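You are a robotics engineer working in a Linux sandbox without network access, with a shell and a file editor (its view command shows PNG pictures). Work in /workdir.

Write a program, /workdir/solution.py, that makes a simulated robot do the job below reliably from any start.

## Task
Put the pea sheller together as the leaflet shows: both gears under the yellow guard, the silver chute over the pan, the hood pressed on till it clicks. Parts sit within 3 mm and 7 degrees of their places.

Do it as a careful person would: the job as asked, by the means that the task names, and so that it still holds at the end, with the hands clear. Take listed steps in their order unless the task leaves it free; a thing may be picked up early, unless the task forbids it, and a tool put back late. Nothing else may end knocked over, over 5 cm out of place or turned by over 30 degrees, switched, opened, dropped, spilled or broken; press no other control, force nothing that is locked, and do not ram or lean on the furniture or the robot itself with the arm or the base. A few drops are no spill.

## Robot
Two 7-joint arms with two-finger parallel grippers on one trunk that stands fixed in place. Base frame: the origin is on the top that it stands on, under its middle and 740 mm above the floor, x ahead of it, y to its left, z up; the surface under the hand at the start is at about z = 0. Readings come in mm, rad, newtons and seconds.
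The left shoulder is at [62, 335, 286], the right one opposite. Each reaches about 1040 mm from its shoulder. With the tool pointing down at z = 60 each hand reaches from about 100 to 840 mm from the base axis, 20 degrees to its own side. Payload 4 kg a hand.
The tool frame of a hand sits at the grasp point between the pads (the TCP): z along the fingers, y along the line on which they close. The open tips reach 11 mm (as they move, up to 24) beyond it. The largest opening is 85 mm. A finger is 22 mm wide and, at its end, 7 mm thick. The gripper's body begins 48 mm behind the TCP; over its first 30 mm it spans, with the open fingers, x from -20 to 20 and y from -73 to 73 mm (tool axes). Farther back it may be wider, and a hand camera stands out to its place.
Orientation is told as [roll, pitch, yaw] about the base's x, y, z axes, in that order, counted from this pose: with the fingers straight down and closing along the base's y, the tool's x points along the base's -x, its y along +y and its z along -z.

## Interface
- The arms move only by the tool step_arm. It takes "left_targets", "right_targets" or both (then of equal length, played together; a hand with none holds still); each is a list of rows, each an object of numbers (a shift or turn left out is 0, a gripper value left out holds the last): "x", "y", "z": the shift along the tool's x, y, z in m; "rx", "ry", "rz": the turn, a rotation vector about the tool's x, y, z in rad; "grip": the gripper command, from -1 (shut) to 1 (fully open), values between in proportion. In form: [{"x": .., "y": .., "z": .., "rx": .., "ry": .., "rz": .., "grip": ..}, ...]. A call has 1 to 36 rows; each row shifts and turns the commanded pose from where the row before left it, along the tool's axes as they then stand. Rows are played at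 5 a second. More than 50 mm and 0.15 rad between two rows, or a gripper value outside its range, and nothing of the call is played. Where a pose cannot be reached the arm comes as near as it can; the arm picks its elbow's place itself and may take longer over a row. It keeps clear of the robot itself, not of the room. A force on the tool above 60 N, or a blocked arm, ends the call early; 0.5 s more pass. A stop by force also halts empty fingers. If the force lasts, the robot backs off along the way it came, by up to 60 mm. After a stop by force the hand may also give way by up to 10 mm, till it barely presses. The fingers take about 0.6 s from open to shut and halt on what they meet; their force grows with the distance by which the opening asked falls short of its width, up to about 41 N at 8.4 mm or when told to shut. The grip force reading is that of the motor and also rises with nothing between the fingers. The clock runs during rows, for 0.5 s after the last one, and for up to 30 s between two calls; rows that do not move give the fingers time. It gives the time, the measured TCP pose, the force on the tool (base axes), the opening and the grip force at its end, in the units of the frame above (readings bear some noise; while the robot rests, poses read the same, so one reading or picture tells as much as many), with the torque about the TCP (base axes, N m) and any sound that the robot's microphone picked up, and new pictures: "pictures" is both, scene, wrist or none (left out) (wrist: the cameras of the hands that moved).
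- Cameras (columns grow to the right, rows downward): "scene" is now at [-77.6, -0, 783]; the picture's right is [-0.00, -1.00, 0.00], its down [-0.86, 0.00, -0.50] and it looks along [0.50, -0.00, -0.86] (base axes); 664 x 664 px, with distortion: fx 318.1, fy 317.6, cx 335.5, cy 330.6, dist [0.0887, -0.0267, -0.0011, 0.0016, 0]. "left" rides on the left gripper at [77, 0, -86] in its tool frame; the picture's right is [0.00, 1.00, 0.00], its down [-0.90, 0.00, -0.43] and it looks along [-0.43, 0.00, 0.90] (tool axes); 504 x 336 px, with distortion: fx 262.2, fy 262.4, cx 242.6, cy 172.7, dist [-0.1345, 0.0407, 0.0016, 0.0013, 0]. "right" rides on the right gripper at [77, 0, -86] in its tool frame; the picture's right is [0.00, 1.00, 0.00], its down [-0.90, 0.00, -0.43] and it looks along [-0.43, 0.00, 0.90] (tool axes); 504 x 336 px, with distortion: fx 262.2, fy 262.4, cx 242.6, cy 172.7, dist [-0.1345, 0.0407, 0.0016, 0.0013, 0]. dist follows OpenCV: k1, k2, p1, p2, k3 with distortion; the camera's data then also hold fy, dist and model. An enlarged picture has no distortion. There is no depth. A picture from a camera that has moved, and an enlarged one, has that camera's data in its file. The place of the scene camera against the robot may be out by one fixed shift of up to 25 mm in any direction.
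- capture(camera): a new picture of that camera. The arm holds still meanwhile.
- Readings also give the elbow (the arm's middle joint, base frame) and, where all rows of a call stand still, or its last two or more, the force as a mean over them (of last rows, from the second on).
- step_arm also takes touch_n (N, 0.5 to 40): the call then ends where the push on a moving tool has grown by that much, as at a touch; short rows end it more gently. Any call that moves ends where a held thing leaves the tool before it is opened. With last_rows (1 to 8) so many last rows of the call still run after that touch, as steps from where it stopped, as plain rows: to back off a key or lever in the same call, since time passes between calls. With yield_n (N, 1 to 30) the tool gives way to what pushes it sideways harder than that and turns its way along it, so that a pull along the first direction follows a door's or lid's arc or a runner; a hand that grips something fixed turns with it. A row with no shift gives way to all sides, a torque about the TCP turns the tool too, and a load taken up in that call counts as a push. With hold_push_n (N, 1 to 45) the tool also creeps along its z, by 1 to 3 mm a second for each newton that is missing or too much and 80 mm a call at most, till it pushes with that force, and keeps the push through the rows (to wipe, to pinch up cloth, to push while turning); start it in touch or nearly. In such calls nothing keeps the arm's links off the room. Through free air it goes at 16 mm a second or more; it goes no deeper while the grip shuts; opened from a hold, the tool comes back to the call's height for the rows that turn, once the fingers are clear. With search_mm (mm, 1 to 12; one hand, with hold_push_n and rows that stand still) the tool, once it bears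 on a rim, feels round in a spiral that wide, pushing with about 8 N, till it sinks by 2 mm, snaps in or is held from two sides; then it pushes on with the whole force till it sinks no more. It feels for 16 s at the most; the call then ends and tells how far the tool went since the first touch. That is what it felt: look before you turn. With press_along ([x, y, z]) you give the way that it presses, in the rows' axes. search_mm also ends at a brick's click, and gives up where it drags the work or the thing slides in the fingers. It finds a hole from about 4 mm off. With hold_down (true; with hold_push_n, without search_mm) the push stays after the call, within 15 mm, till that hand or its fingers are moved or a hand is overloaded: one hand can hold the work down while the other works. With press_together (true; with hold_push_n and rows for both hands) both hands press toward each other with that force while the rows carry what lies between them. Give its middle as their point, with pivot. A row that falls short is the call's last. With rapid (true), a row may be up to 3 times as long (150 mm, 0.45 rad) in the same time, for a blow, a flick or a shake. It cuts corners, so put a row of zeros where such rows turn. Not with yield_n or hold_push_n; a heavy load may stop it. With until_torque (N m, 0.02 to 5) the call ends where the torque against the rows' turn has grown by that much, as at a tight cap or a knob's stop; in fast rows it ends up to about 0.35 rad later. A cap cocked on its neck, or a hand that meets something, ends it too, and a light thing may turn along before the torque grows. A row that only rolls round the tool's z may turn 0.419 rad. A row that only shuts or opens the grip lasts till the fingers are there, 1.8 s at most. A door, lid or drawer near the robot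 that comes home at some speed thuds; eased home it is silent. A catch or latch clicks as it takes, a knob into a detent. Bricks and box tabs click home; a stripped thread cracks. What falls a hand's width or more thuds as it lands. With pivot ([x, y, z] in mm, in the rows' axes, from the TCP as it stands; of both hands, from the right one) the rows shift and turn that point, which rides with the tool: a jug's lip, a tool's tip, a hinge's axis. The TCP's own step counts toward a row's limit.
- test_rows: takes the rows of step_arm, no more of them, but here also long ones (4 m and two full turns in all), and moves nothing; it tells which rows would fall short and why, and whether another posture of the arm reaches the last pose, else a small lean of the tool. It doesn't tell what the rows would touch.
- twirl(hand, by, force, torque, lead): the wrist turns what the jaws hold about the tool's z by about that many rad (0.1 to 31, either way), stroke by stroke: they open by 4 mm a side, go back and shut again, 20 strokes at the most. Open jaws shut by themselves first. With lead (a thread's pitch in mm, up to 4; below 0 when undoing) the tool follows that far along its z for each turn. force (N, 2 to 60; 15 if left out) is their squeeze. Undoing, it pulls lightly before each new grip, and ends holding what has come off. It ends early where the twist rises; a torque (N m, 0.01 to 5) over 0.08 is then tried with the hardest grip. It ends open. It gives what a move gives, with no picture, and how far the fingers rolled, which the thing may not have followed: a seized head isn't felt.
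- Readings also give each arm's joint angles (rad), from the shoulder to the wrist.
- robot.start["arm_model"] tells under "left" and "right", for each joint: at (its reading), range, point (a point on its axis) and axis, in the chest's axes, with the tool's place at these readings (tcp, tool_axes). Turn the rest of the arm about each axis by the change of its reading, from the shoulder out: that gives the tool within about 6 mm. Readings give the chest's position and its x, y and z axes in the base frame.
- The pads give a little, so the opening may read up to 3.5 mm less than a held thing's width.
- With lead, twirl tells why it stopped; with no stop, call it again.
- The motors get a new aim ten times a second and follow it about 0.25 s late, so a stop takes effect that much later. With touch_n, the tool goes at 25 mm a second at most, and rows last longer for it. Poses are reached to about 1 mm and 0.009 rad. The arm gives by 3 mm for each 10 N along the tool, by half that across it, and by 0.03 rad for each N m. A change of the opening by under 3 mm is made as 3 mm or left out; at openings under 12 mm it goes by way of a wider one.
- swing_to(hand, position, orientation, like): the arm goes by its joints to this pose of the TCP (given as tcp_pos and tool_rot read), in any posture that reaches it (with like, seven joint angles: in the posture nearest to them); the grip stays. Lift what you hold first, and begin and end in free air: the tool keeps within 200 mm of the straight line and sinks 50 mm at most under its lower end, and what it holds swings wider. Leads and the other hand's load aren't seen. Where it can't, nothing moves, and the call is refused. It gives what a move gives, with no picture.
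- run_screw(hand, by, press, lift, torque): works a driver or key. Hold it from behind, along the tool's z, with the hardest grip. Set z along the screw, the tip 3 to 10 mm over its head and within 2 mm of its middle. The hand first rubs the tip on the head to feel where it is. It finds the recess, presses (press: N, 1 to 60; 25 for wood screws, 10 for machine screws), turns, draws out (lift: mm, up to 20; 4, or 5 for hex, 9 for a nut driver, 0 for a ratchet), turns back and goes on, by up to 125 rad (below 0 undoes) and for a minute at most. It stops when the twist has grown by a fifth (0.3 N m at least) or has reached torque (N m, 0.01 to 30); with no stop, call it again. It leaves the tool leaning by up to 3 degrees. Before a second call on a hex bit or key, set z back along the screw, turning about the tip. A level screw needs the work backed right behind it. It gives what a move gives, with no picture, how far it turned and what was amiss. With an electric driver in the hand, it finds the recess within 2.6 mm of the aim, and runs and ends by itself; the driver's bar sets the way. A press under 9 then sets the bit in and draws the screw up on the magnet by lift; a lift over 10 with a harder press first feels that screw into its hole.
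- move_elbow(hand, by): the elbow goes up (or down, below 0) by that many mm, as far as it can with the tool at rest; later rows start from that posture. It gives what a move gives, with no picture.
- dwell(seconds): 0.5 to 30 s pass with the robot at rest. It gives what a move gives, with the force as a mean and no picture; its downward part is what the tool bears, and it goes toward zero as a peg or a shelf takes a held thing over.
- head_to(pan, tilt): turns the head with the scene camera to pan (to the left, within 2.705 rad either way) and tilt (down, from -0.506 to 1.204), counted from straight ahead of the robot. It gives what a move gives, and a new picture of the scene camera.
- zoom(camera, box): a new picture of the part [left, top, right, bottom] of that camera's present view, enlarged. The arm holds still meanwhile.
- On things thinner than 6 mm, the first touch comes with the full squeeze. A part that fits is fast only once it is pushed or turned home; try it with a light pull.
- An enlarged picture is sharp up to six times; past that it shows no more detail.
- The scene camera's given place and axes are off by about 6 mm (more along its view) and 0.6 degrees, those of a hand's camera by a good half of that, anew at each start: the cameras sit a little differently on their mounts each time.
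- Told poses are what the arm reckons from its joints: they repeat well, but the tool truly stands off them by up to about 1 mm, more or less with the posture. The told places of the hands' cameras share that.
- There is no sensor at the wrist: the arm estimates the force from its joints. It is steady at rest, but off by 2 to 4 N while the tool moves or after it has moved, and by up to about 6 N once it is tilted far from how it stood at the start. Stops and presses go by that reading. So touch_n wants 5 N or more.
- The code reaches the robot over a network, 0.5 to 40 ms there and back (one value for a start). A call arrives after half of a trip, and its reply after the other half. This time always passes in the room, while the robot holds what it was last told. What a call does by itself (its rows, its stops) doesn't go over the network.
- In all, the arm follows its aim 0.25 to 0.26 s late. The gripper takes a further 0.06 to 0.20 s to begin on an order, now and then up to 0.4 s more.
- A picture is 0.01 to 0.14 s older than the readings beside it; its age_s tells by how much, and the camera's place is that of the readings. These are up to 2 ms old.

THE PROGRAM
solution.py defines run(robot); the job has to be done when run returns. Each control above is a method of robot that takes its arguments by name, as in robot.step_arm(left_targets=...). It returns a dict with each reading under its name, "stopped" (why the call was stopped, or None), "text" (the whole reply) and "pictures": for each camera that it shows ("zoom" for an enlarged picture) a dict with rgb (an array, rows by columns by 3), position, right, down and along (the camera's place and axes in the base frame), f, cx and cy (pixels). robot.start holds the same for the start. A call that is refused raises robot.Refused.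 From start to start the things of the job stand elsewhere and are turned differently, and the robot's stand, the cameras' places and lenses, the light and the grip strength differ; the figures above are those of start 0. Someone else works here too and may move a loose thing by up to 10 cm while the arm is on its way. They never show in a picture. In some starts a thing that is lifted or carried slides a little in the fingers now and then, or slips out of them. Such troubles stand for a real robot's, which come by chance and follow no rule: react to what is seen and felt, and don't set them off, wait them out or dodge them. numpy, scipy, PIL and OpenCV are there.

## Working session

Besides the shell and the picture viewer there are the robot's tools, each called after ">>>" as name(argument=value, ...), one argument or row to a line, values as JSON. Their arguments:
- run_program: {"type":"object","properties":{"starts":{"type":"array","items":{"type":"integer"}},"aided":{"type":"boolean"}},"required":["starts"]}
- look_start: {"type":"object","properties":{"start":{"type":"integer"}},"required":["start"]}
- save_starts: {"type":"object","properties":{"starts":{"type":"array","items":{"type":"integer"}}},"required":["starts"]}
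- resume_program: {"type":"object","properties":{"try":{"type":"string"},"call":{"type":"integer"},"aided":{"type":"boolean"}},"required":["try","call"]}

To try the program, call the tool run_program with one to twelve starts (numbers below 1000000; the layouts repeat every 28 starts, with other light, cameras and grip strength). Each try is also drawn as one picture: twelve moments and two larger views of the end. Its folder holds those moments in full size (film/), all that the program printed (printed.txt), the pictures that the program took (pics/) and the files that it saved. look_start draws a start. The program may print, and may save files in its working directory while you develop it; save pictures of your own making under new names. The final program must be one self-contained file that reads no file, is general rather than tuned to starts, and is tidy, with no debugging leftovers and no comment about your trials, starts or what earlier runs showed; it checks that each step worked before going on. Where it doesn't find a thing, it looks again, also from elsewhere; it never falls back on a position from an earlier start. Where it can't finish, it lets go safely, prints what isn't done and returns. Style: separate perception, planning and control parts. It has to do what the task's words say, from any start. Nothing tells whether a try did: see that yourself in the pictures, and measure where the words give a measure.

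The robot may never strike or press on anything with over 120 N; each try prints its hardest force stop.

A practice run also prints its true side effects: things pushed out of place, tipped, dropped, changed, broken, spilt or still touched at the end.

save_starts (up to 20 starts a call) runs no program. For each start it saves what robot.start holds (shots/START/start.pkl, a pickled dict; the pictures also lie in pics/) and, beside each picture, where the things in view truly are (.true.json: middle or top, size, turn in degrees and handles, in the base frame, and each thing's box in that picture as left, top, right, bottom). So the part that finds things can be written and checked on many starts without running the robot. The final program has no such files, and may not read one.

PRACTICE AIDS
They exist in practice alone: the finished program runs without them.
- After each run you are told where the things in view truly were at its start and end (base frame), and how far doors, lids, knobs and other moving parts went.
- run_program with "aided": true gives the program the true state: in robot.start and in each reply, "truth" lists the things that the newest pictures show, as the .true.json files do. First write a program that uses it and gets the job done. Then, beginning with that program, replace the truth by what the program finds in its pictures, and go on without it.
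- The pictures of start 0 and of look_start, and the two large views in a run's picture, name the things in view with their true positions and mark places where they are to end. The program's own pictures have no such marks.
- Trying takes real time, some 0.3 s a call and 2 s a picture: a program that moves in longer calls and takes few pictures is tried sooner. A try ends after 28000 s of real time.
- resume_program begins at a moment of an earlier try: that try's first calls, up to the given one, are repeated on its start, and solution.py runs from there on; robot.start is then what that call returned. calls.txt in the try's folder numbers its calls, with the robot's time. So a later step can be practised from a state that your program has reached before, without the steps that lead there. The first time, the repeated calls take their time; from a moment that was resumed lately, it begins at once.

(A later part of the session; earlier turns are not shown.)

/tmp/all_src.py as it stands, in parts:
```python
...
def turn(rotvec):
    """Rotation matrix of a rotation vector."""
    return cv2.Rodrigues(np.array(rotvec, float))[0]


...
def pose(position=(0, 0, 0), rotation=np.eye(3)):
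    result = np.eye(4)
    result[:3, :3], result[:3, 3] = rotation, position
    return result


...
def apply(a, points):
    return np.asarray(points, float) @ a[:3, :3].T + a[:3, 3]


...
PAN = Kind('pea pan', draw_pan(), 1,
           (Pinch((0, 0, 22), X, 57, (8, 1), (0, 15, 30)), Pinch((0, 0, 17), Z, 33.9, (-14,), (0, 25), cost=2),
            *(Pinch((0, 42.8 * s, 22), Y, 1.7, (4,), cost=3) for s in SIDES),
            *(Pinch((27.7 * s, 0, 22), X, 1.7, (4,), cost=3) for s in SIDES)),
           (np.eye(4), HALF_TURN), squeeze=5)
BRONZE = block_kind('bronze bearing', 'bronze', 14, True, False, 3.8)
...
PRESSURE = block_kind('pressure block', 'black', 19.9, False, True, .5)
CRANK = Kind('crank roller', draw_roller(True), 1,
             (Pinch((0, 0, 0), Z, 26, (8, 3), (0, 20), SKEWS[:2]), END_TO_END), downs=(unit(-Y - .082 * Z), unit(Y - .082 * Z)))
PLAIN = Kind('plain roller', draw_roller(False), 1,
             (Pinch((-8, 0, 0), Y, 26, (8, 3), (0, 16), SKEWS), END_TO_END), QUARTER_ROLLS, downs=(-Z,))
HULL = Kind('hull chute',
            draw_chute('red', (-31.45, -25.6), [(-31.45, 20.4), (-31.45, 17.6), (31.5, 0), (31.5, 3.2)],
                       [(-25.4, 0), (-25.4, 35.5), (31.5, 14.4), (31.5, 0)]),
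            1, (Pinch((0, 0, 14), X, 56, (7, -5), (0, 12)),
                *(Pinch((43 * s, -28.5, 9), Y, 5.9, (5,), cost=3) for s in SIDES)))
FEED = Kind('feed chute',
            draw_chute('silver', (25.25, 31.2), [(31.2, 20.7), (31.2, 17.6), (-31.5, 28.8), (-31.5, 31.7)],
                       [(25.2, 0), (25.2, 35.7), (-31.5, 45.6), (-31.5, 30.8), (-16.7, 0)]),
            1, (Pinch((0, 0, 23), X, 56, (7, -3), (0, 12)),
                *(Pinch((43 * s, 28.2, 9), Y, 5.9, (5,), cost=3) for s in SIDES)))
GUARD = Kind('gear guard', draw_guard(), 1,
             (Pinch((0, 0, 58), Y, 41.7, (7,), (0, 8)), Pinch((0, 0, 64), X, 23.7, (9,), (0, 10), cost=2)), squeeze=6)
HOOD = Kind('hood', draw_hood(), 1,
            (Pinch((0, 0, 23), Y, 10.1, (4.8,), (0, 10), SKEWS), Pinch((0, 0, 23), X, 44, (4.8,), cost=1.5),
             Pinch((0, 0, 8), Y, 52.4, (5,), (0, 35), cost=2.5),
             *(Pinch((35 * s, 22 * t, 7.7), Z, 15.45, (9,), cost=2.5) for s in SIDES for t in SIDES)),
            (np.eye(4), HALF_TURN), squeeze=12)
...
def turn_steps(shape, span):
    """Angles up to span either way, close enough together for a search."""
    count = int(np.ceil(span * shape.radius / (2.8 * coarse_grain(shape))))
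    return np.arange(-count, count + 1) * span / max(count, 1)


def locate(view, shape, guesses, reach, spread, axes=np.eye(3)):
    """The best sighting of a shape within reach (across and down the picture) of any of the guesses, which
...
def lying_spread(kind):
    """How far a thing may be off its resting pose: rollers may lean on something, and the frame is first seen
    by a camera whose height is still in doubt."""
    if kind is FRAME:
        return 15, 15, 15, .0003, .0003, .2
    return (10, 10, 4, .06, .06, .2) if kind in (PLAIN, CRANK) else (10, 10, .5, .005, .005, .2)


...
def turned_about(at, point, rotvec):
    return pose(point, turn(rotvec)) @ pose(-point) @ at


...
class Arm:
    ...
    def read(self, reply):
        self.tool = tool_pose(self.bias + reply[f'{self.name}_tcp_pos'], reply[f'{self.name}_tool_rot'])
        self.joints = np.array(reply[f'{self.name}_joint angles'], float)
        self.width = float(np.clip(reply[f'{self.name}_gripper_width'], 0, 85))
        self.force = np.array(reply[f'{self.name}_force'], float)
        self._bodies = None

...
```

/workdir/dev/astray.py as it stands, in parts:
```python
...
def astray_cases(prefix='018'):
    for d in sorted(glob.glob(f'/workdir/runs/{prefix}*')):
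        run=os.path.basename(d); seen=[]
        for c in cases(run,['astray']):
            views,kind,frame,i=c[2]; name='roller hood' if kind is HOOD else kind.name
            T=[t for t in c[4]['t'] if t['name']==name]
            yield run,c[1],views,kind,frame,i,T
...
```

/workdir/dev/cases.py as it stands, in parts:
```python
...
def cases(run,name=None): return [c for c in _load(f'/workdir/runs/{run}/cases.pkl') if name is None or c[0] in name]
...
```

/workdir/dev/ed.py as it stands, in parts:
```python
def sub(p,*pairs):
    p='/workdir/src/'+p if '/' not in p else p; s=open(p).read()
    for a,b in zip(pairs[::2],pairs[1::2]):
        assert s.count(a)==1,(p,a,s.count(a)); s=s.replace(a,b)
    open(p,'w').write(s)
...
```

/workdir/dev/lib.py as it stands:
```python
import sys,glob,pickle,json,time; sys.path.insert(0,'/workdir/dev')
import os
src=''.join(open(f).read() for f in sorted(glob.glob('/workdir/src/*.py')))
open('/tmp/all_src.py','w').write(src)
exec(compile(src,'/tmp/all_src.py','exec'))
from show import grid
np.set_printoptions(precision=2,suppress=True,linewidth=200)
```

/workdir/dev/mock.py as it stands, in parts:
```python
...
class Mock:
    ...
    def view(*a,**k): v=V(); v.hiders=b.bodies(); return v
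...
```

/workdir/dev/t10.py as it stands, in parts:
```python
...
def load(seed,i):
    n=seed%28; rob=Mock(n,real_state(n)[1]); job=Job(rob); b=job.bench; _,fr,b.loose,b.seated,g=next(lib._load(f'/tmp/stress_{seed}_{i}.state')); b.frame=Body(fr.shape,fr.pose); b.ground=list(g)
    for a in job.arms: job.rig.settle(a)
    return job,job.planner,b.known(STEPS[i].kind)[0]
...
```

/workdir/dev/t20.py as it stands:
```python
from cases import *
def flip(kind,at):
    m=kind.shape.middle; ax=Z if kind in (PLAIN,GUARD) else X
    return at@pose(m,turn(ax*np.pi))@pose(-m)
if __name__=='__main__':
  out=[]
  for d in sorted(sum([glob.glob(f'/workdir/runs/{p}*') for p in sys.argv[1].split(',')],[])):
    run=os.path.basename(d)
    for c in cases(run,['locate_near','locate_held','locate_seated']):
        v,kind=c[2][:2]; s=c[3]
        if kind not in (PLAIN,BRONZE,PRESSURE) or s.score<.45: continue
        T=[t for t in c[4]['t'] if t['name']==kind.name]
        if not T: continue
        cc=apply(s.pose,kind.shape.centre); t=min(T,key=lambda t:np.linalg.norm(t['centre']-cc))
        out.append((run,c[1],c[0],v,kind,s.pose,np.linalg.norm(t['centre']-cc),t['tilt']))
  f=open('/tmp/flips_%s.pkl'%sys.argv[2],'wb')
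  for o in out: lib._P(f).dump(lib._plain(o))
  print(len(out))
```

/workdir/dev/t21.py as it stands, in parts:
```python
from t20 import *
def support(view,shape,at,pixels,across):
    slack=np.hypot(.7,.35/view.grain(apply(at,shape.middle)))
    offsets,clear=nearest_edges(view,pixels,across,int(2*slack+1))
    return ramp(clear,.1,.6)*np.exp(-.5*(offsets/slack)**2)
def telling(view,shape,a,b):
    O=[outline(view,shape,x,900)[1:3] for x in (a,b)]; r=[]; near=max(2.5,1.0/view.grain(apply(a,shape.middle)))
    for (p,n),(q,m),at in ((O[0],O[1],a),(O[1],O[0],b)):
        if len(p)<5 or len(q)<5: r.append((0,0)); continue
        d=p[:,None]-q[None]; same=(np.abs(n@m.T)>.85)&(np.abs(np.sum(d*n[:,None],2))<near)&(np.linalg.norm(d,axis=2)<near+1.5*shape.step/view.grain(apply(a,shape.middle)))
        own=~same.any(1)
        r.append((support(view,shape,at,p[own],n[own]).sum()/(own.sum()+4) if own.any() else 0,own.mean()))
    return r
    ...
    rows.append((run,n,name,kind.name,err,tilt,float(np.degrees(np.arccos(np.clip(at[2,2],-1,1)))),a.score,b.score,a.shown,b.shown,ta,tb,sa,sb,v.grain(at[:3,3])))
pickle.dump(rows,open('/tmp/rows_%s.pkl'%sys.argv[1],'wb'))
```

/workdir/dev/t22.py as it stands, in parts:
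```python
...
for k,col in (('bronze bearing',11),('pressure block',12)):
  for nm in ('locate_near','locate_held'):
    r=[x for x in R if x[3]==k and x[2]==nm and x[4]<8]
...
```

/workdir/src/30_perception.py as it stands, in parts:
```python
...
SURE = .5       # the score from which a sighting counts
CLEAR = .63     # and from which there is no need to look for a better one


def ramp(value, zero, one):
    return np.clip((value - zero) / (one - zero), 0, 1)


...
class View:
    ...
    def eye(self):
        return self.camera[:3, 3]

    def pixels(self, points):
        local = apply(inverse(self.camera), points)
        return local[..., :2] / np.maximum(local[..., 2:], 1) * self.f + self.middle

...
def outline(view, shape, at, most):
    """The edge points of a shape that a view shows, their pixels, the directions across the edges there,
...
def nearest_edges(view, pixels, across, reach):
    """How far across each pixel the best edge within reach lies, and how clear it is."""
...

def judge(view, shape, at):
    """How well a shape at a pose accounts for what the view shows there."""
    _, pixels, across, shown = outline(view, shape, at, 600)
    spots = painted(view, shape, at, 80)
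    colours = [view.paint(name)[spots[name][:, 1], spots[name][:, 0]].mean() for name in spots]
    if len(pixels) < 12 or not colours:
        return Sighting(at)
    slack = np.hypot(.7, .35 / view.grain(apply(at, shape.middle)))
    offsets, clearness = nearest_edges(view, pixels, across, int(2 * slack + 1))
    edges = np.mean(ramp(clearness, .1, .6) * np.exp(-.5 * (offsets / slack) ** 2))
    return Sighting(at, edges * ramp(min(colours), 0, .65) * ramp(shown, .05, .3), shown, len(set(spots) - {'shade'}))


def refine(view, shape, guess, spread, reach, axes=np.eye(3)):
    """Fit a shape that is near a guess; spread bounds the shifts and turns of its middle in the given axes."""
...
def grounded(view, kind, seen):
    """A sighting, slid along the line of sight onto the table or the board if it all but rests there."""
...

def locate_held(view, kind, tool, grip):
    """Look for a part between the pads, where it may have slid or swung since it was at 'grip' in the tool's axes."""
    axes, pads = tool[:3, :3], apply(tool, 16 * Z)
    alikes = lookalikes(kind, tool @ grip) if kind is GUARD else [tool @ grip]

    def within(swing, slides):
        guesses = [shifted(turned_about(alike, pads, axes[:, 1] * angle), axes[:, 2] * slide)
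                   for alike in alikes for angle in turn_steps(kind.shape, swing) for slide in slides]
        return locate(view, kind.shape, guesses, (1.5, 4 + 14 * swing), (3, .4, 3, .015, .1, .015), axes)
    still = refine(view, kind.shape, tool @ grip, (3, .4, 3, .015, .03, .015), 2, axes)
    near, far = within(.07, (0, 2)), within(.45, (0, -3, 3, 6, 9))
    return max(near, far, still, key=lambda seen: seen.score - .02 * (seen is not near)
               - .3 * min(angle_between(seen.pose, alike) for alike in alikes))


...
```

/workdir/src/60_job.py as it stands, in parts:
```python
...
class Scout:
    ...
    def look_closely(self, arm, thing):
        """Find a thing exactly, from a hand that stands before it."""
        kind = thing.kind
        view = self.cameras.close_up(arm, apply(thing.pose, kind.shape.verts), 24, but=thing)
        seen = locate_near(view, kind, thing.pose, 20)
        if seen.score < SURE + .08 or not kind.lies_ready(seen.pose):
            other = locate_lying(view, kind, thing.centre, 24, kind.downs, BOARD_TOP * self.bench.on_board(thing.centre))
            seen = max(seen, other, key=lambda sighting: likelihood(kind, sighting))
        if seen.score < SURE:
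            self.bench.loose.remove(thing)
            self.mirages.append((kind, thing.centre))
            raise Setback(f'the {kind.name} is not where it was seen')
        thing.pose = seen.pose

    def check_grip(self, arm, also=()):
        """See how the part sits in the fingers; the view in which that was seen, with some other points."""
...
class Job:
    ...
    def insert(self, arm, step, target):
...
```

```bash
cd /workdir/dev; export OMP_NUM_THREADS=1 OPENBLAS_NUM_THREADS=1; cat > t23.py <<'E'
from cases import *
src=open('t21.py').read().split('rows=[]')[0].replace('from t20 import *',''); exec(src)
rows=[]
for d in sorted(sum([glob.glob(f'/workdir/runs/{p}*') for p in sys.argv[1].split(',')],[])):
    run=os.path.basename(d)
    for c in cases(run,['locate_near']):
        v,kind=c[2][:2]; s=c[3]
        if kind not in (HULL,FEED,PAN,GUARD,HOOD,CRANK) or s.score<.5: continue
        T=[t for t in c[4]['t'] if t['name']==('roller hood' if kind is HOOD else kind.name)]
        if not T: continue
        m=kind.shape.middle if kind is CRANK else kind.shape.centre
        for k,ax in enumerate((X,Y,Z)):
            if (kind in (PAN,HOOD) and k>0): continue
            g=s.pose@pose(m,turn(ax*np.pi))@pose(-m)
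            b=locate(v,kind.shape,[turned_about(g,apply(g,kind.shape.middle),Z*y) for y in turn_steps(kind.shape,.1)],10,lying_spread(kind))
            (ta,sa),(tb,sb)=telling(v,kind.shape,s.pose,b.pose)
            rows.append((run,c[1],kind.name,k,s.score,b.score,ta,tb))
pickle.dump(rows,open('/tmp/rows_%s.pkl'%sys.argv[2],'wb'))
E
(python t23.py 015,016 c & python t23.py 017,019 d; wait); python - <<'E'
import pickle,numpy as np
np.set_printoptions(precision=2,suppress=True,linewidth=200)
R=sum([pickle.load(open(f'/tmp/rows_{x}.pkl','rb')) for x in 'cd'],[])
for key in sorted({(r[2],r[3]) for r in R}):
    r=[x for x in R if (x[2],x[3])==key]; A=np.array([x[4:] for x in r])
    print(key,len(r),'true',np.percentile(A[:,0],(0,10,50)),'flipped',np.percentile(A[:,1],(50,90,100)),'diff',np.percentile(A[:,0]-A[:,1],(0,10)),'tell diff',np.percentile(A[:,2]-A[:,3],(0,10)))
E
```

```text
('crank roller', 0) 71 true [0.61 0.65 0.77] flipped [0.24 0.51 0.69] diff [0.12 0.25] tell diff [0.19 0.36]
('crank roller', 1) 71 true [0.61 0.65 0.77] flipped [0.09 0.31 0.42] diff [0.3  0.49] tell diff [0.16 0.27]
('crank roller', 2) 71 true [0.61 0.65 0.77] flipped [0.13 0.32 0.46] diff [0.27 0.43] tell diff [0.2  0.33]
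('feed chute', 0) 40 true [0.51 0.74 0.82] flipped [0.34 0.4  0.43] diff [0.19 0.37] tell diff [0.25 0.55]
('feed chute', 1) 40 true [0.51 0.74 0.82] flipped [0.29 0.35 0.38] diff [0.21 0.4 ] tell diff [0.26 0.46]
('feed chute', 2) 40 true [0.51 0.74 0.82] flipped [0.36 0.41 0.45] diff [0.19 0.38] tell diff [0.25 0.54]
('gear guard', 0) 59 true [0.51 0.61 0.94] flipped [0.6  0.63 0.72] diff [-0.01  0.12] tell diff [0.   0.17]
('gear guard', 1) 59 true [0.51 0.61 0.94] flipped [0.35 0.41 0.7 ] diff [0.23 0.26] tell diff [-0.01  0.24]
('gear guard', 2) 59 true [0.51 0.61 0.94] flipped [0.54 0.65 0.91] diff [0.03 0.15] tell diff [-0.12  0.21]
('hood', 0) 48 true [0.63 0.68 0.77] flipped [0.32 0.36 0.4 ] diff [0.29 0.36] tell diff [0.23 0.35]
('hull chute', 0) 38 true [0.63 0.87 0.9 ] flipped [0.28 0.33 0.39] diff [0.34 0.55] tell diff [0.4 0.7]
('hull chute', 1) 38 true [0.63 0.87 0.9 ] flipped [0.31 0.36 0.38] diff [0.32 0.52] tell diff [0.3  0.64]
('hull chute', 2) 38 true [0.63 0.87 0.9 ] flipped [0.3  0.35 0.37] diff [0.3  0.52] tell diff [0.43 0.68]
('pea pan', 0) 58 true [0.52 0.6  0.86] flipped [0.87 0.91 0.97] diff [-0.45 -0.24] tell diff [-0.81 -0.77]
```

```bash
cd /workdir/dev; python - <<'E'
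from cases import *
R=sum([pickle.load(open(f'/tmp/rows_{x}.pkl','rb')) for x in 'cd'],[])
low=[r for r in R if r[2] in('pea pan','gear guard') and r[6]-r[7]<.2]
import collections
by=collections.defaultdict(list)
for r in low: by[r[0]].append(r)
for run,rs in by.items():
    L=open(f'../runs/{run}/log.txt').read().split('\n')
    for r in rs:
        l=[x for x in L if f'#{r[1]:<3d} ' in x and 'locate_near' in x][0]
        print(run,r[1],r[2],r[3],np.array(r[4:]),l[l.find('shown'):][:110])
A=np.array([r[4:] for r in R if r[2]=='pea pan' and r[6]-r[7]>=.2]); print(np.percentile(A,(0,10,50,90,100),axis=0))
E
```

```text
015_start24 45 pea pan 0 [0.92 0.81 0.   0.08] shown 1.00 at [895.64 -21.08  16.95] err [ 0.64 -0.08 -0.05] yaw -0.6 tilt 0.0/0 moved 4.8
015_start26 44 pea pan 0 [0.64 0.8  0.06 0.75] shown 1.00 at [ 352.58 -204.75   16.95] err [-1.42  1.25 -0.05] yaw -0.3 tilt 0.0/0 moved 2.2
015_start27 44 pea pan 0 [0.6  0.91 0.1  0.85] shown 1.00 at [373.72 152.32  16.95] err [-0.28 -0.68 -0.05] yaw -1.0 tilt 0.0/0 moved 0.5
015_start27 267 gear guard 1 [0.97 0.31 0.   0.  ] shown 0.30 at [473.69  62.87  37.35] err [ 0.69 -0.13 -0.65] yaw 0.0 tilt 0.0/0 moved 0.6
015_start27 267 gear guard 2 [0.97 0.58 0.   0.  ] shown 0.30 at [473.69  62.87  37.35] err [ 0.69 -0.13 -0.65] yaw 0.0 tilt 0.0/0 moved 0.6
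015_start60 45 pea pan 0 [0.62 0.85 0.06 0.88] shown 1.00 at [ 417.26 -225.57   16.95] err [-1.74 -1.57 -0.05] yaw -0.3 tilt 0.0/0 moved 2.4
015_start62 45 pea pan 0 [0.68 0.88 0.07 0.84] shown 1.00 at [ 497.46 -292.09   16.95] err [-0.54 -2.09 -0.05] yaw 0.5 tilt 0.0/0 moved 1.3
015_start62 60 pea pan 0 [0.68 0.88 0.07 0.85] shown 1.00 at [ 498.23 -291.57   16.95] err [ 0.23 -2.57 -0.05] yaw 0.1 tilt 0.0/0 moved 1.2
015_start63 45 pea pan 0 [0.63 0.91 0.21 0.91] shown 1.00 at [ 460.81 -239.39   16.95] err [ 1.81 -0.39 -0.05] yaw -0.2 tilt 0.0/0 moved 0.6
015_start65 44 pea pan 0 [0.52 0.97 0.15 0.93] shown 1.00 at [742.52  94.15  16.95] err [ 1.52 -1.85 -0.05] yaw 0.2 tilt 0.0/0 moved 0.9
015_start68 44 pea pan 0 [0.77 0.78 0.   0.  ] shown 1.00 at [ 584.48 -293.25   16.95] err [ 0.48 -1.25 -0.05] yaw -0.0 tilt 0.0/0 moved 3.7
015_start71 45 pea pan 0 [0.6  0.81 0.05 0.79] shown 1.00 at [ 687.53 -196.19   16.95] err [-1.47 -0.19 -0.05] yaw 0.1 tilt 0.0/0 moved 0.6
015_start71 62 pea pan 0 [0.79 0.81 0.   0.  ] shown 1.00 at [ 689.73 -195.14   16.95] err [-0.27 -0.14 -0.05] yaw 0.2 tilt 0.0/0 moved 2.9
015_start73 45 pea pan 0 [0.86 0.79 0.   0.15] shown 1.00 at [846.81 114.53  16.95] err [ 1.81  0.53 -0.05] yaw -0.2 tilt 0.0/0 moved 5.6
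015_start76 74 pea pan 0 [0.76 0.88 0.51 0.77] shown 1.00 at [456.4  -77.62  16.95] err [-0.6  -0.62 -0.05] yaw 0.1 tilt 0.0/0 moved 0.7
015_start78 45 pea pan 0 [0.87 0.83 0.   0.  ] shown 1.00 at [ 427.88 -245.85   16.95] err [-1.12 -1.85 -0.05] yaw 0.0 tilt 0.0/0 moved 0.7
016_start27 44 pea pan 0 [0.67 0.91 0.14 0.89] shown 1.00 at [373.33 151.5   16.95] err [-0.67 -1.5  -0.05] yaw 0.0 tilt 0.0/0 moved 1.7
016_start27 260 gear guard 1 [0.97 0.32 0.   0.01] shown 0.31 at [473.33  62.77  37.35] err [ 0.33 -0.23 -0.65] yaw -0.3 tilt 0.0/0 moved 0.6
016_start27 260 gear guard 2 [0.97 0.61 0.   0.  ] shown 0.31 at [473.33  62.77  37.35] err [ 0.33 -0.23 -0.65] yaw -0.3 tilt 0.0/0 moved 0.6
016_start28 45 pea pan 0 [0.65 0.88 0.07 0.87] shown 1.00 at [ 521.06 -220.3    16.95] err [-0.94  0.7  -0.05] yaw -0.3 tilt 0.0/0 moved 1.5
016_start30 44 pea pan 0 [0.71 0.87 0.32 0.86] shown 1.00 at [665.83  81.46  16.95] err [-0.17 -0.54 -0.05] yaw 0.2 tilt 0.0/0 moved 1.8
016_start31 44 pea pan 0 [0.69 0.88 0.11 0.87] shown 1.00 at [ 675.79 -166.19   16.95] err [ 0.79 -1.19 -0.05] yaw 0.3 tilt 0.0/0 moved 2.0
016_start33 46 pea pan 0 [0.83 0.9  0.   0.  ] shown 1.00 at [ 521.64 -265.1    16.95] err [ 0.64 -0.1  -0.05] yaw 0.7 tilt 0.0/0 moved 3.5
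016_start36 45 pea pan 0 [0.92 0.88 0.   0.  ] shown 1.00 at [ 759.3  -274.7    16.95] err [-0.7  -1.7  -0.05] yaw 0.2 tilt 0.0/0 moved 2.1
016_start41 45 pea pan 0 [0.56 0.86 0.14 0.82] shown 1.00 at [ 487.34 -284.12   16.95] err [-0.66 -1.12 -0.05] yaw -0.0 tilt 0.0/0 moved 2.8
016_start41 64 pea pan 0 [0.54 0.69 0.46 0.38] shown 1.00 at [ 665.76 -110.23   43.6 ] err [-0.24 -0.23 -0.4 ] yaw 4.4 tilt 90.0/90 moved 2.1
016_start41 87 pea pan 0 [0.66 0.79 0.35 0.19] shown 1.00 at [ 666.83 -109.63   43.6 ] err [ 0.83  0.37 -0.4 ] yaw 1.7 tilt 90.0/90 moved 1.0
016_start41 91 pea pan 0 [0.65 0.57 0.5  0.36] shown 1.00 at [ 665.95 -108.08   43.6 ] err [-0.05  1.92 -0.4 ] yaw 0.3 tilt 90.0/90 moved 1.2
016_start41 117 pea pan 0 [0.68 0.89 0.   0.07] shown 1.00 at [ 457.34 -253.01   16.95] err [-0.66 -0.01 -0.05] yaw 0.4 tilt 0.0/0 moved 2.3
016_start42 44 pea pan 0 [0.59 0.84 0.06 0.8 ] shown 1.00 at [ 495.5  -287.34   16.95] err [ 0.5  -2.34 -0.05] yaw -0.5 tilt 0.0/0 moved 1.2
016_start53 44 pea pan 0 [0.85 0.9  0.   0.  ] shown 1.00 at [557.59  88.89  16.95] err [ 0.59  0.89 -0.05] yaw -0.1 tilt 0.0/0 moved 3.0
016_start60 45 pea pan 0 [0.61 0.84 0.09 0.88] shown 1.00 at [ 417.29 -226.     16.95] err [-1.71 -2.   -0.05] yaw -0.2 tilt 0.0/0 moved 2.4
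016_start68 44 pea pan 0 [0.77 0.78 0.   0.  ] shown 1.00 at [ 584.6  -293.09   16.95] err [ 0.6  -1.09 -0.05] yaw 0.0 tilt 0.0/0 moved 3.6
016_start68 281 gear guard 1 [0.92 0.46 0.23 0.08] shown 1.00 at [523.95  82.86  37.35] err [ 0.95 -0.14 -0.65] yaw -0.2 tilt 0.0/0 moved 0.5
016_start78 45 pea pan 0 [0.62 0.85 0.08 0.83] shown 1.00 at [ 427.05 -246.03   16.95] err [-1.95 -2.03 -0.05] yaw 1.6 tilt 0.0/0 moved 0.9
017_start34 45 pea pan 0 [0.96 0.9  0.   0.  ] shown 1.00 at [ 497.45 -290.     16.95] err [-0.55 -0.   -0.05] yaw 0.3 tilt 0.0/0 moved 3.3
017_start38 45 pea pan 0 [0.97 0.88 0.   0.  ] shown 1.00 at [ 550.65 -241.99   16.95] err [-0.35  0.01 -0.05] yaw 0.3 tilt 0.0/0 moved 2.2
017_start39 45 pea pan 0 [0.97 0.89 0.   0.  ] shown 1.00 at [677.75 105.19  16.95] err [-0.25 -0.81 -0.05] yaw -0.4 tilt 0.0/0 moved 1.0
017_start43 44 pea pan 0 [0.89 0.73 0.   0.  ] shown 1.00 at [ 689.11 -198.54   16.95] err [ 0.11 -2.54 -0.05] yaw 0.1 tilt 0.0/0 moved 2.7
017_start45 45 pea pan 0 [0.91 0.81 0.   0.19] shown 1.00 at [845.6  114.14  16.95] err [ 0.6   0.14 -0.05] yaw -0.2 tilt 0.0/0 moved 4.7
017_start46 44 pea pan 0 [0.97 0.9  0.   0.  ] shown 1.00 at [511.54 105.03  16.95] err [ 0.54  0.03 -0.05] yaw -0.5 tilt 0.0/0 moved 2.7
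017_start47 46 pea pan 0 [0.94 0.89 0.   0.  ] shown 1.00 at [ 639.41 -235.43   16.95] err [ 0.41 -0.43 -0.05] yaw -0.0 tilt 0.0/0 moved 1.7
017_start47 63 pea pan 0 [0.94 0.88 0.   0.  ] shown 1.00 at [ 637.64 -234.57   16.95] err [ 0.64 -0.57 -0.05] yaw -0.3 tilt 0.0/0 moved 3.4
017_start47 80 pea pan 0 [0.95 0.9  0.   0.  ] shown 1.00 at [ 564.2  -286.39   16.95] err [ 0.2  -0.39 -0.05] yaw 0.3 tilt 0.0/0 moved 1.2
017_start50 45 pea pan 0 [0.93 0.86 0.   0.  ] shown 1.00 at [ 429.69 -244.45   16.95] err [ 0.69 -0.45 -0.05] yaw 0.0 tilt 0.0/0 moved 1.1
017_start54 45 pea pan 0 [0.9 0.8 0.  0. ] shown 1.00 at [ 354.05 -206.52   16.95] err [ 0.05 -0.52 -0.05] yaw -0.3 tilt 0.0/0 moved 3.6
017_start54 157 pea pan 0 [0.67 0.71 0.   0.  ] shown 0.99 at [490.33 -94.06  34.14] err [ 0.33  2.94 -0.86] yaw 0.5 tilt 5.8/0 moved 2.7
017_start55 44 pea pan 0 [0.96 0.89 0.   0.  ] shown 1.00 at [373.86 153.07  16.95] err [-0.14 -0.93 -0.05] yaw -0.2 tilt 0.0/0 moved 1.4
017_start55 259 gear guard 2 [0.96 0.57 0.   0.  ] shown 0.30 at [473.28  62.42  37.35] err [ 0.28 -0.58 -0.65] yaw -0.5 tilt 0.0/0 moved 1.0
017_start55 288 gear guard 0 [0.59 0.56 0.6  0.55] shown 1.00 at [ 560.49 -130.78   29.65] err [ 140.49 -105.78  -92.35] yaw -11.2 tilt 90.0/29 moved 20.3
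017_start55 311 gear guard 0 [0.53 0.53 0.55 0.54] shown 0.85 at [384.32  18.95  29.65] err [-35.68  43.95 -92.35] yaw 84.3 tilt 90.0/29 moved 28.1
017_start55 311 gear guard 2 [0.53 0.33 0.37 0.25] shown 0.85 at [384.32  18.95  29.65] err [-35.68  43.95 -92.35] yaw 84.3 tilt 90.0/29 moved 28.1
017_start55 344 gear guard 0 [0.62 0.63 0.   0.  ] shown 1.00 at [ 561.08 -130.65   29.65] err [ 141.08 -105.65  -92.35] yaw -18.6 tilt 90.0/29 moved 15.2
017_start55 372 gear guard 0 [0.53 0.5  0.55 0.47] shown 0.86 at [385.16  19.53  29.65] err [-34.84  44.53 -92.35] yaw -40.0 tilt 90.0/29 moved 27.2
017_start55 387 gear guard 0 [0.51 0.37 0.43 0.24] shown 1.00 at [391.6   18.64  29.65] err [-28.4   43.64 -92.35] yaw 51.9 tilt 90.0/29 moved 6.5
017_start55 387 gear guard 1 [0.51 0.25 0.36 0.2 ] shown 1.00 at [391.6   18.64  29.65] err [-28.4   43.64 -92.35] yaw 51.9 tilt 90.0/29 moved 6.5
017_start55 387 gear guard 2 [0.51 0.36 0.11 0.19] shown 1.00 at [391.6   18.64  29.65] err [-28.4   43.64 -92.35] yaw 51.9 tilt 90.0/29 moved 6.5
017_start55 402 gear guard 0 [0.51 0.51 0.   0.  ] shown 0.94 at [414.08  25.23  11.85] err [  -5.92   50.23 -110.15] yaw -74.8 tilt 90.0/29 moved 7.0
017_start55 402 gear guard 2 [0.51 0.4  0.01 0.13] shown 0.94 at [414.08  25.23  11.85] err [  -5.92   50.23 -110.15] yaw -74.8 tilt 90.0/29 moved 7.0
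017_start55 439 gear guard 0 [0.54 0.51 0.54 0.46] shown 0.86 at [385.24  19.56  29.65] err [-34.76  44.56 -92.35] yaw -51.4 tilt 90.0/29 moved 27.1
017_start57 45 pea pan 0 [0.96 0.88 0.   0.  ] shown 1.00 at [308.1  150.43  16.95] err [ 1.1  -0.57 -0.05] yaw 0.5 tilt 0.0/0 moved 2.9
017_start61 45 pea pan 0 [0.98 0.93 0.   0.  ] shown 1.00 at [ 523.21 -263.83   16.95] err [ 2.21  1.17 -0.05] yaw -0.1 tilt 0.0/0 moved 2.3
019_start103 49 pea pan 0 [0.93 0.81 0.   0.  ] shown 1.00 at [ 639.32 -235.18   16.95] err [ 0.32 -0.18 -0.05] yaw -0.1 tilt 0.0/0 moved 2.0
019_start104 54 pea pan 0 [0.96 0.9  0.   0.  ] shown 1.00 at [456.66 -77.46  16.95] err [-0.34 -0.46 -0.05] yaw 0.6 tilt 0.0/0 moved 1.5
019_start109 48 pea pan 0 [0.94 0.85 0.   0.  ] shown 1.00 at [557.49  86.28  16.95] err [ 0.49 -1.72 -0.05] yaw -0.3 tilt 0.0/0 moved 2.1
019_start87 48 pea pan 0 [0.95 0.87 0.   0.  ] shown 1.00 at [ 675.16 -167.13   16.95] err [ 0.16 -2.13 -0.05] yaw -0.2 tilt 0.0/0 moved 3.9
019_start90 49 pea pan 0 [0.92 0.83 0.   0.  ] shown 1.00 at [ 497.61 -290.34   16.95] err [-0.39 -1.34 -0.05] yaw 0.5 tilt 0.0/0 moved 0.7
019_start91 48 pea pan 0 [0.94 0.88 0.   0.  ] shown 1.00 at [ 459.35 -239.08   16.95] err [ 0.35 -0.08 -0.05] yaw -0.6 tilt 0.0/0 moved 1.2
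019_start93 48 pea pan 0 [0.98 0.97 0.   0.  ] shown 1.00 at [741.25  96.34  16.95] err [ 0.25  0.34 -0.05] yaw 0.3 tilt 0.0/0 moved 1.0
019_start94 48 pea pan 0 [0.98 0.91 0.   0.  ] shown 1.00 at [ 551.69 -243.97   16.95] err [ 0.69 -1.97 -0.05] yaw 0.1 tilt 0.0/0 moved 1.3
019_start96 48 pea pan 0 [0.94 0.87 0.   0.  ] shown 1.00 at [ 584.71 -293.41   16.95] err [ 0.71 -0.41 -0.05] yaw -0.1 tilt 0.0/0 moved 3.2
019_start97 48 pea pan 0 [0.93 0.85 0.   0.  ] shown 1.00 at [ 487.77 -283.39   16.95] err [-0.23 -0.39 -0.05] yaw 0.2 tilt 0.0/0 moved 1.8
019_start99 48 pea pan 0 [0.92 0.88 0.   0.  ] shown 1.00 at [ 690.02 -196.59   16.95] err [ 1.02 -0.59 -0.05] yaw 0.1 tilt 0.0/0 moved 2.8
[[0.52 0.69 0.3  0.  ]
 [0.56 0.7  0.34 0.  ]
 [0.72 0.76 0.46 0.  ]
 [0.87 0.83 0.59 0.  ]
 [0.91 0.84 0.62 0.  ]]
```

```bash
cd /workdir; export OMP_NUM_THREADS=1 OPENBLAS_NUM_THREADS=1; cat dev/ed.py; python - <<'E'
import sys; sys.path.insert(0,'dev'); from ed import *
sub('30_perception.py','''def judge(view, shape, at):''','''def support(view, pixels, across, grain):
    """For each of these pixels of an outline, how surely an edge runs through it."""
    slack = np.hypot(.7, .35 / grain)
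    offsets, clearness = nearest_edges(view, pixels, across, int(2 * slack + 1))
    return ramp(clearness, .1, .6) * np.exp(-.5 * (offsets / slack) ** 2)


def judge(view, shape, at):''',
'''    slack = np.hypot(.7, .35 / view.grain(apply(at, shape.middle)))
    offsets, clearness = nearest_edges(view, pixels, across, int(2 * slack + 1))
    edges = np.mean(ramp(clearness, .1, .6) * np.exp(-.5 * (offsets / slack) ** 2))
''','''    edges = support(view, pixels, across, view.grain(apply(at, shape.middle))).mean()
''',
'''def locate_held(view, kind, tool, grip):''','''def backing(view, shape, at, rival):
    """How well a view bears out those edges of a shape at a pose that it wouldn't have at a rival pose;
    a half if there are none."""
    (_, pixels, across, _), (_, others, ways, _) = (outline(view, shape, one, 900) for one in (at, rival))
    grain = view.grain(apply(at, shape.middle))
    gaps, near = (pixels[:, None] - others) * grain, max(1, 2.5 * grain)
    shared = ((np.abs(across @ ways.T) > .85) & (np.abs(np.sum(gaps * across[:, None], axis=2)) < near)
              & (np.linalg.norm(gaps, axis=2) < near + 1.5 * shape.step))
    own = ~shared.any(axis=1)
    return (support(view, pixels[own], across[own], grain).sum() + 3) / (own.sum() + 6) if own.any() else .5


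def right_way_round(view, kind, seen):
    """A sighting, or its reverse if the few edges in which the two differ speak for that."""
    if kind not in REVERSALS:
        return seen
    shape = kind.shape
    reverse = seen.pose @ turned_about(np.eye(4), shape.middle, REVERSALS[kind] * np.pi)
    other = refine(view, shape, reverse, lying_spread(kind), 1.5)
    lead = backing(view, shape, other.pose, seen.pose) - backing(view, shape, seen.pose, other.pose)
    return grounded(view, kind, other) if lead > .04 and other.score > seen.score - .2 else seen


def locate_held(view, kind, tool, grip):''',
'''CLEAR = .63     # and from which there is no need to look for a better one
''','''CLEAR = .63     # and from which there is no need to look for a better one
REVERSALS = {BRONZE: X, PRESSURE: X, GUARD: X, PLAIN: Z}    # a half turn about this axis changes the outline little
''')
sub('60_job.py','''        thing.pose = seen.pose

    def check_grip''','''        thing.pose = right_way_round(view, kind, seen).pose

    def check_grip''')
E
cd dev; cat > t24.py <<'E'
from cases import *
import collections
cnt=collections.Counter(); leads=collections.defaultdict(list)
for d in sorted(sum([glob.glob(f'/workdir/runs/{p}*') for p in sys.argv[1].split(',')],[])):
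    run=os.path.basename(d)
    for c in cases(run,['locate_near','locate_lying']):
        v,kind=c[2][:2]; s=c[3]
        if kind not in REVERSALS or s.score<.5: continue
        T=[t for t in c[4]['t'] if t['name']==kind.name]
        if not T: continue
        cc=apply(s.pose,kind.shape.centre); t=min(T,key=lambda t:np.linalg.norm(t['centre']-cc))
        if np.linalg.norm(t['centre']-cc)>25: continue
        r=right_way_round(v,kind,s); tilt=lambda p:np.degrees(np.arccos(np.clip(p[2,2],-1,1)))
        err=np.linalg.norm(t['centre']-apply(r.pose,kind.shape.centre))
        ok=err<6 if kind is PLAIN else abs(tilt(r.pose)-t['tilt'])<30
        cnt[kind.name,ok,r is not s]+=1
        if not ok or r is not s: print(run,c[1],kind.name,'ok' if ok else 'WRONG','flipped' if r is not s else '',f'{s.score:.2f} {r.score:.2f} err {err:.1f} tilt {tilt(r.pose):.0f}/{t["tilt"]}')
print(cnt)
E
(python t24.py 014,015,016 > /tmp/a.txt & python t24.py 017,018,019 > /tmp/b.txt; wait); cat /tmp/a.txt /tmp/b.txt
```

```text
def sub(p,*pairs):
    p='/workdir/src/'+p if '/' not in p else p; s=open(p).read()
    for a,b in zip(pairs[::2],pairs[1::2]):
        assert s.count(a)==1,(p,a,s.count(a)); s=s.replace(a,b)
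    open(p,'w').write(s)
def block(p,start,end,new):
    p='/workdir/src/'+p if '/' not in p else p; s=open(p).read(); assert s.count(start)==1,(start,s.count(start)); a=s.index(start); b=s.index(end,a+1) if end else len(s)
    open(p,'w').write(s[:a]+new+s[b:])
016_start31 227 bronze bearing ok flipped 0.83 0.82 err 1.0 tilt 90/90
016_start31 227 bronze bearing ok flipped 0.83 0.82 err 1.0 tilt 90/90
016_start31 237 bronze bearing ok flipped 0.82 0.82 err 1.1 tilt 90/90
016_start31 237 bronze bearing ok flipped 0.82 0.82 err 1.1 tilt 90/90
016_start31 257 bronze bearing ok flipped 0.82 0.83 err 1.1 tilt 90/90
016_start31 267 bronze bearing ok flipped 0.80 0.79 err 1.1 tilt 90/90
016_start31 267 bronze bearing ok flipped 0.80 0.79 err 1.1 tilt 90/90
Counter({('bronze bearing', np.True_, False): 126, ('pressure block', np.True_, False): 52, ('gear guard', np.True_, False): 35, ('plain roller', np.True_, False): 33, ('bronze bearing', np.True_, True): 7})
017_start43 246 pressure block ok flipped 0.87 0.90 err 1.3 tilt 180/180
017_start43 312 pressure block ok flipped 0.81 0.78 err 1.5 tilt 180/180
017_start54 359 pressure block ok flipped 0.91 0.93 err 1.7 tilt 180/180
017_start61 147 bronze bearing ok flipped 0.76 0.92 err 1.7 tilt 180/180
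017_start61 153 bronze bearing ok flipped 0.72 0.95 err 1.1 tilt 180/180
019_start109 159 plain roller ok flipped 0.73 0.78 err 2.1 tilt 4/6
019_start99 174 plain roller ok flipped 0.71 0.79 err 0.9 tilt 0/26
019_start99 189 plain roller ok flipped 0.62 0.78 err 0.6 tilt 0/26
Counter({('bronze bearing', np.True_, False): 76, ('pressure block', np.True_, False): 68, ('plain roller', np.True_, False): 36, ('gear guard', np.True_, False): 30, ('pressure block', np.True_, True): 3, ('plain roller', np.True_, True): 3, ('bronze bearing', np.True_, True): 2})
```

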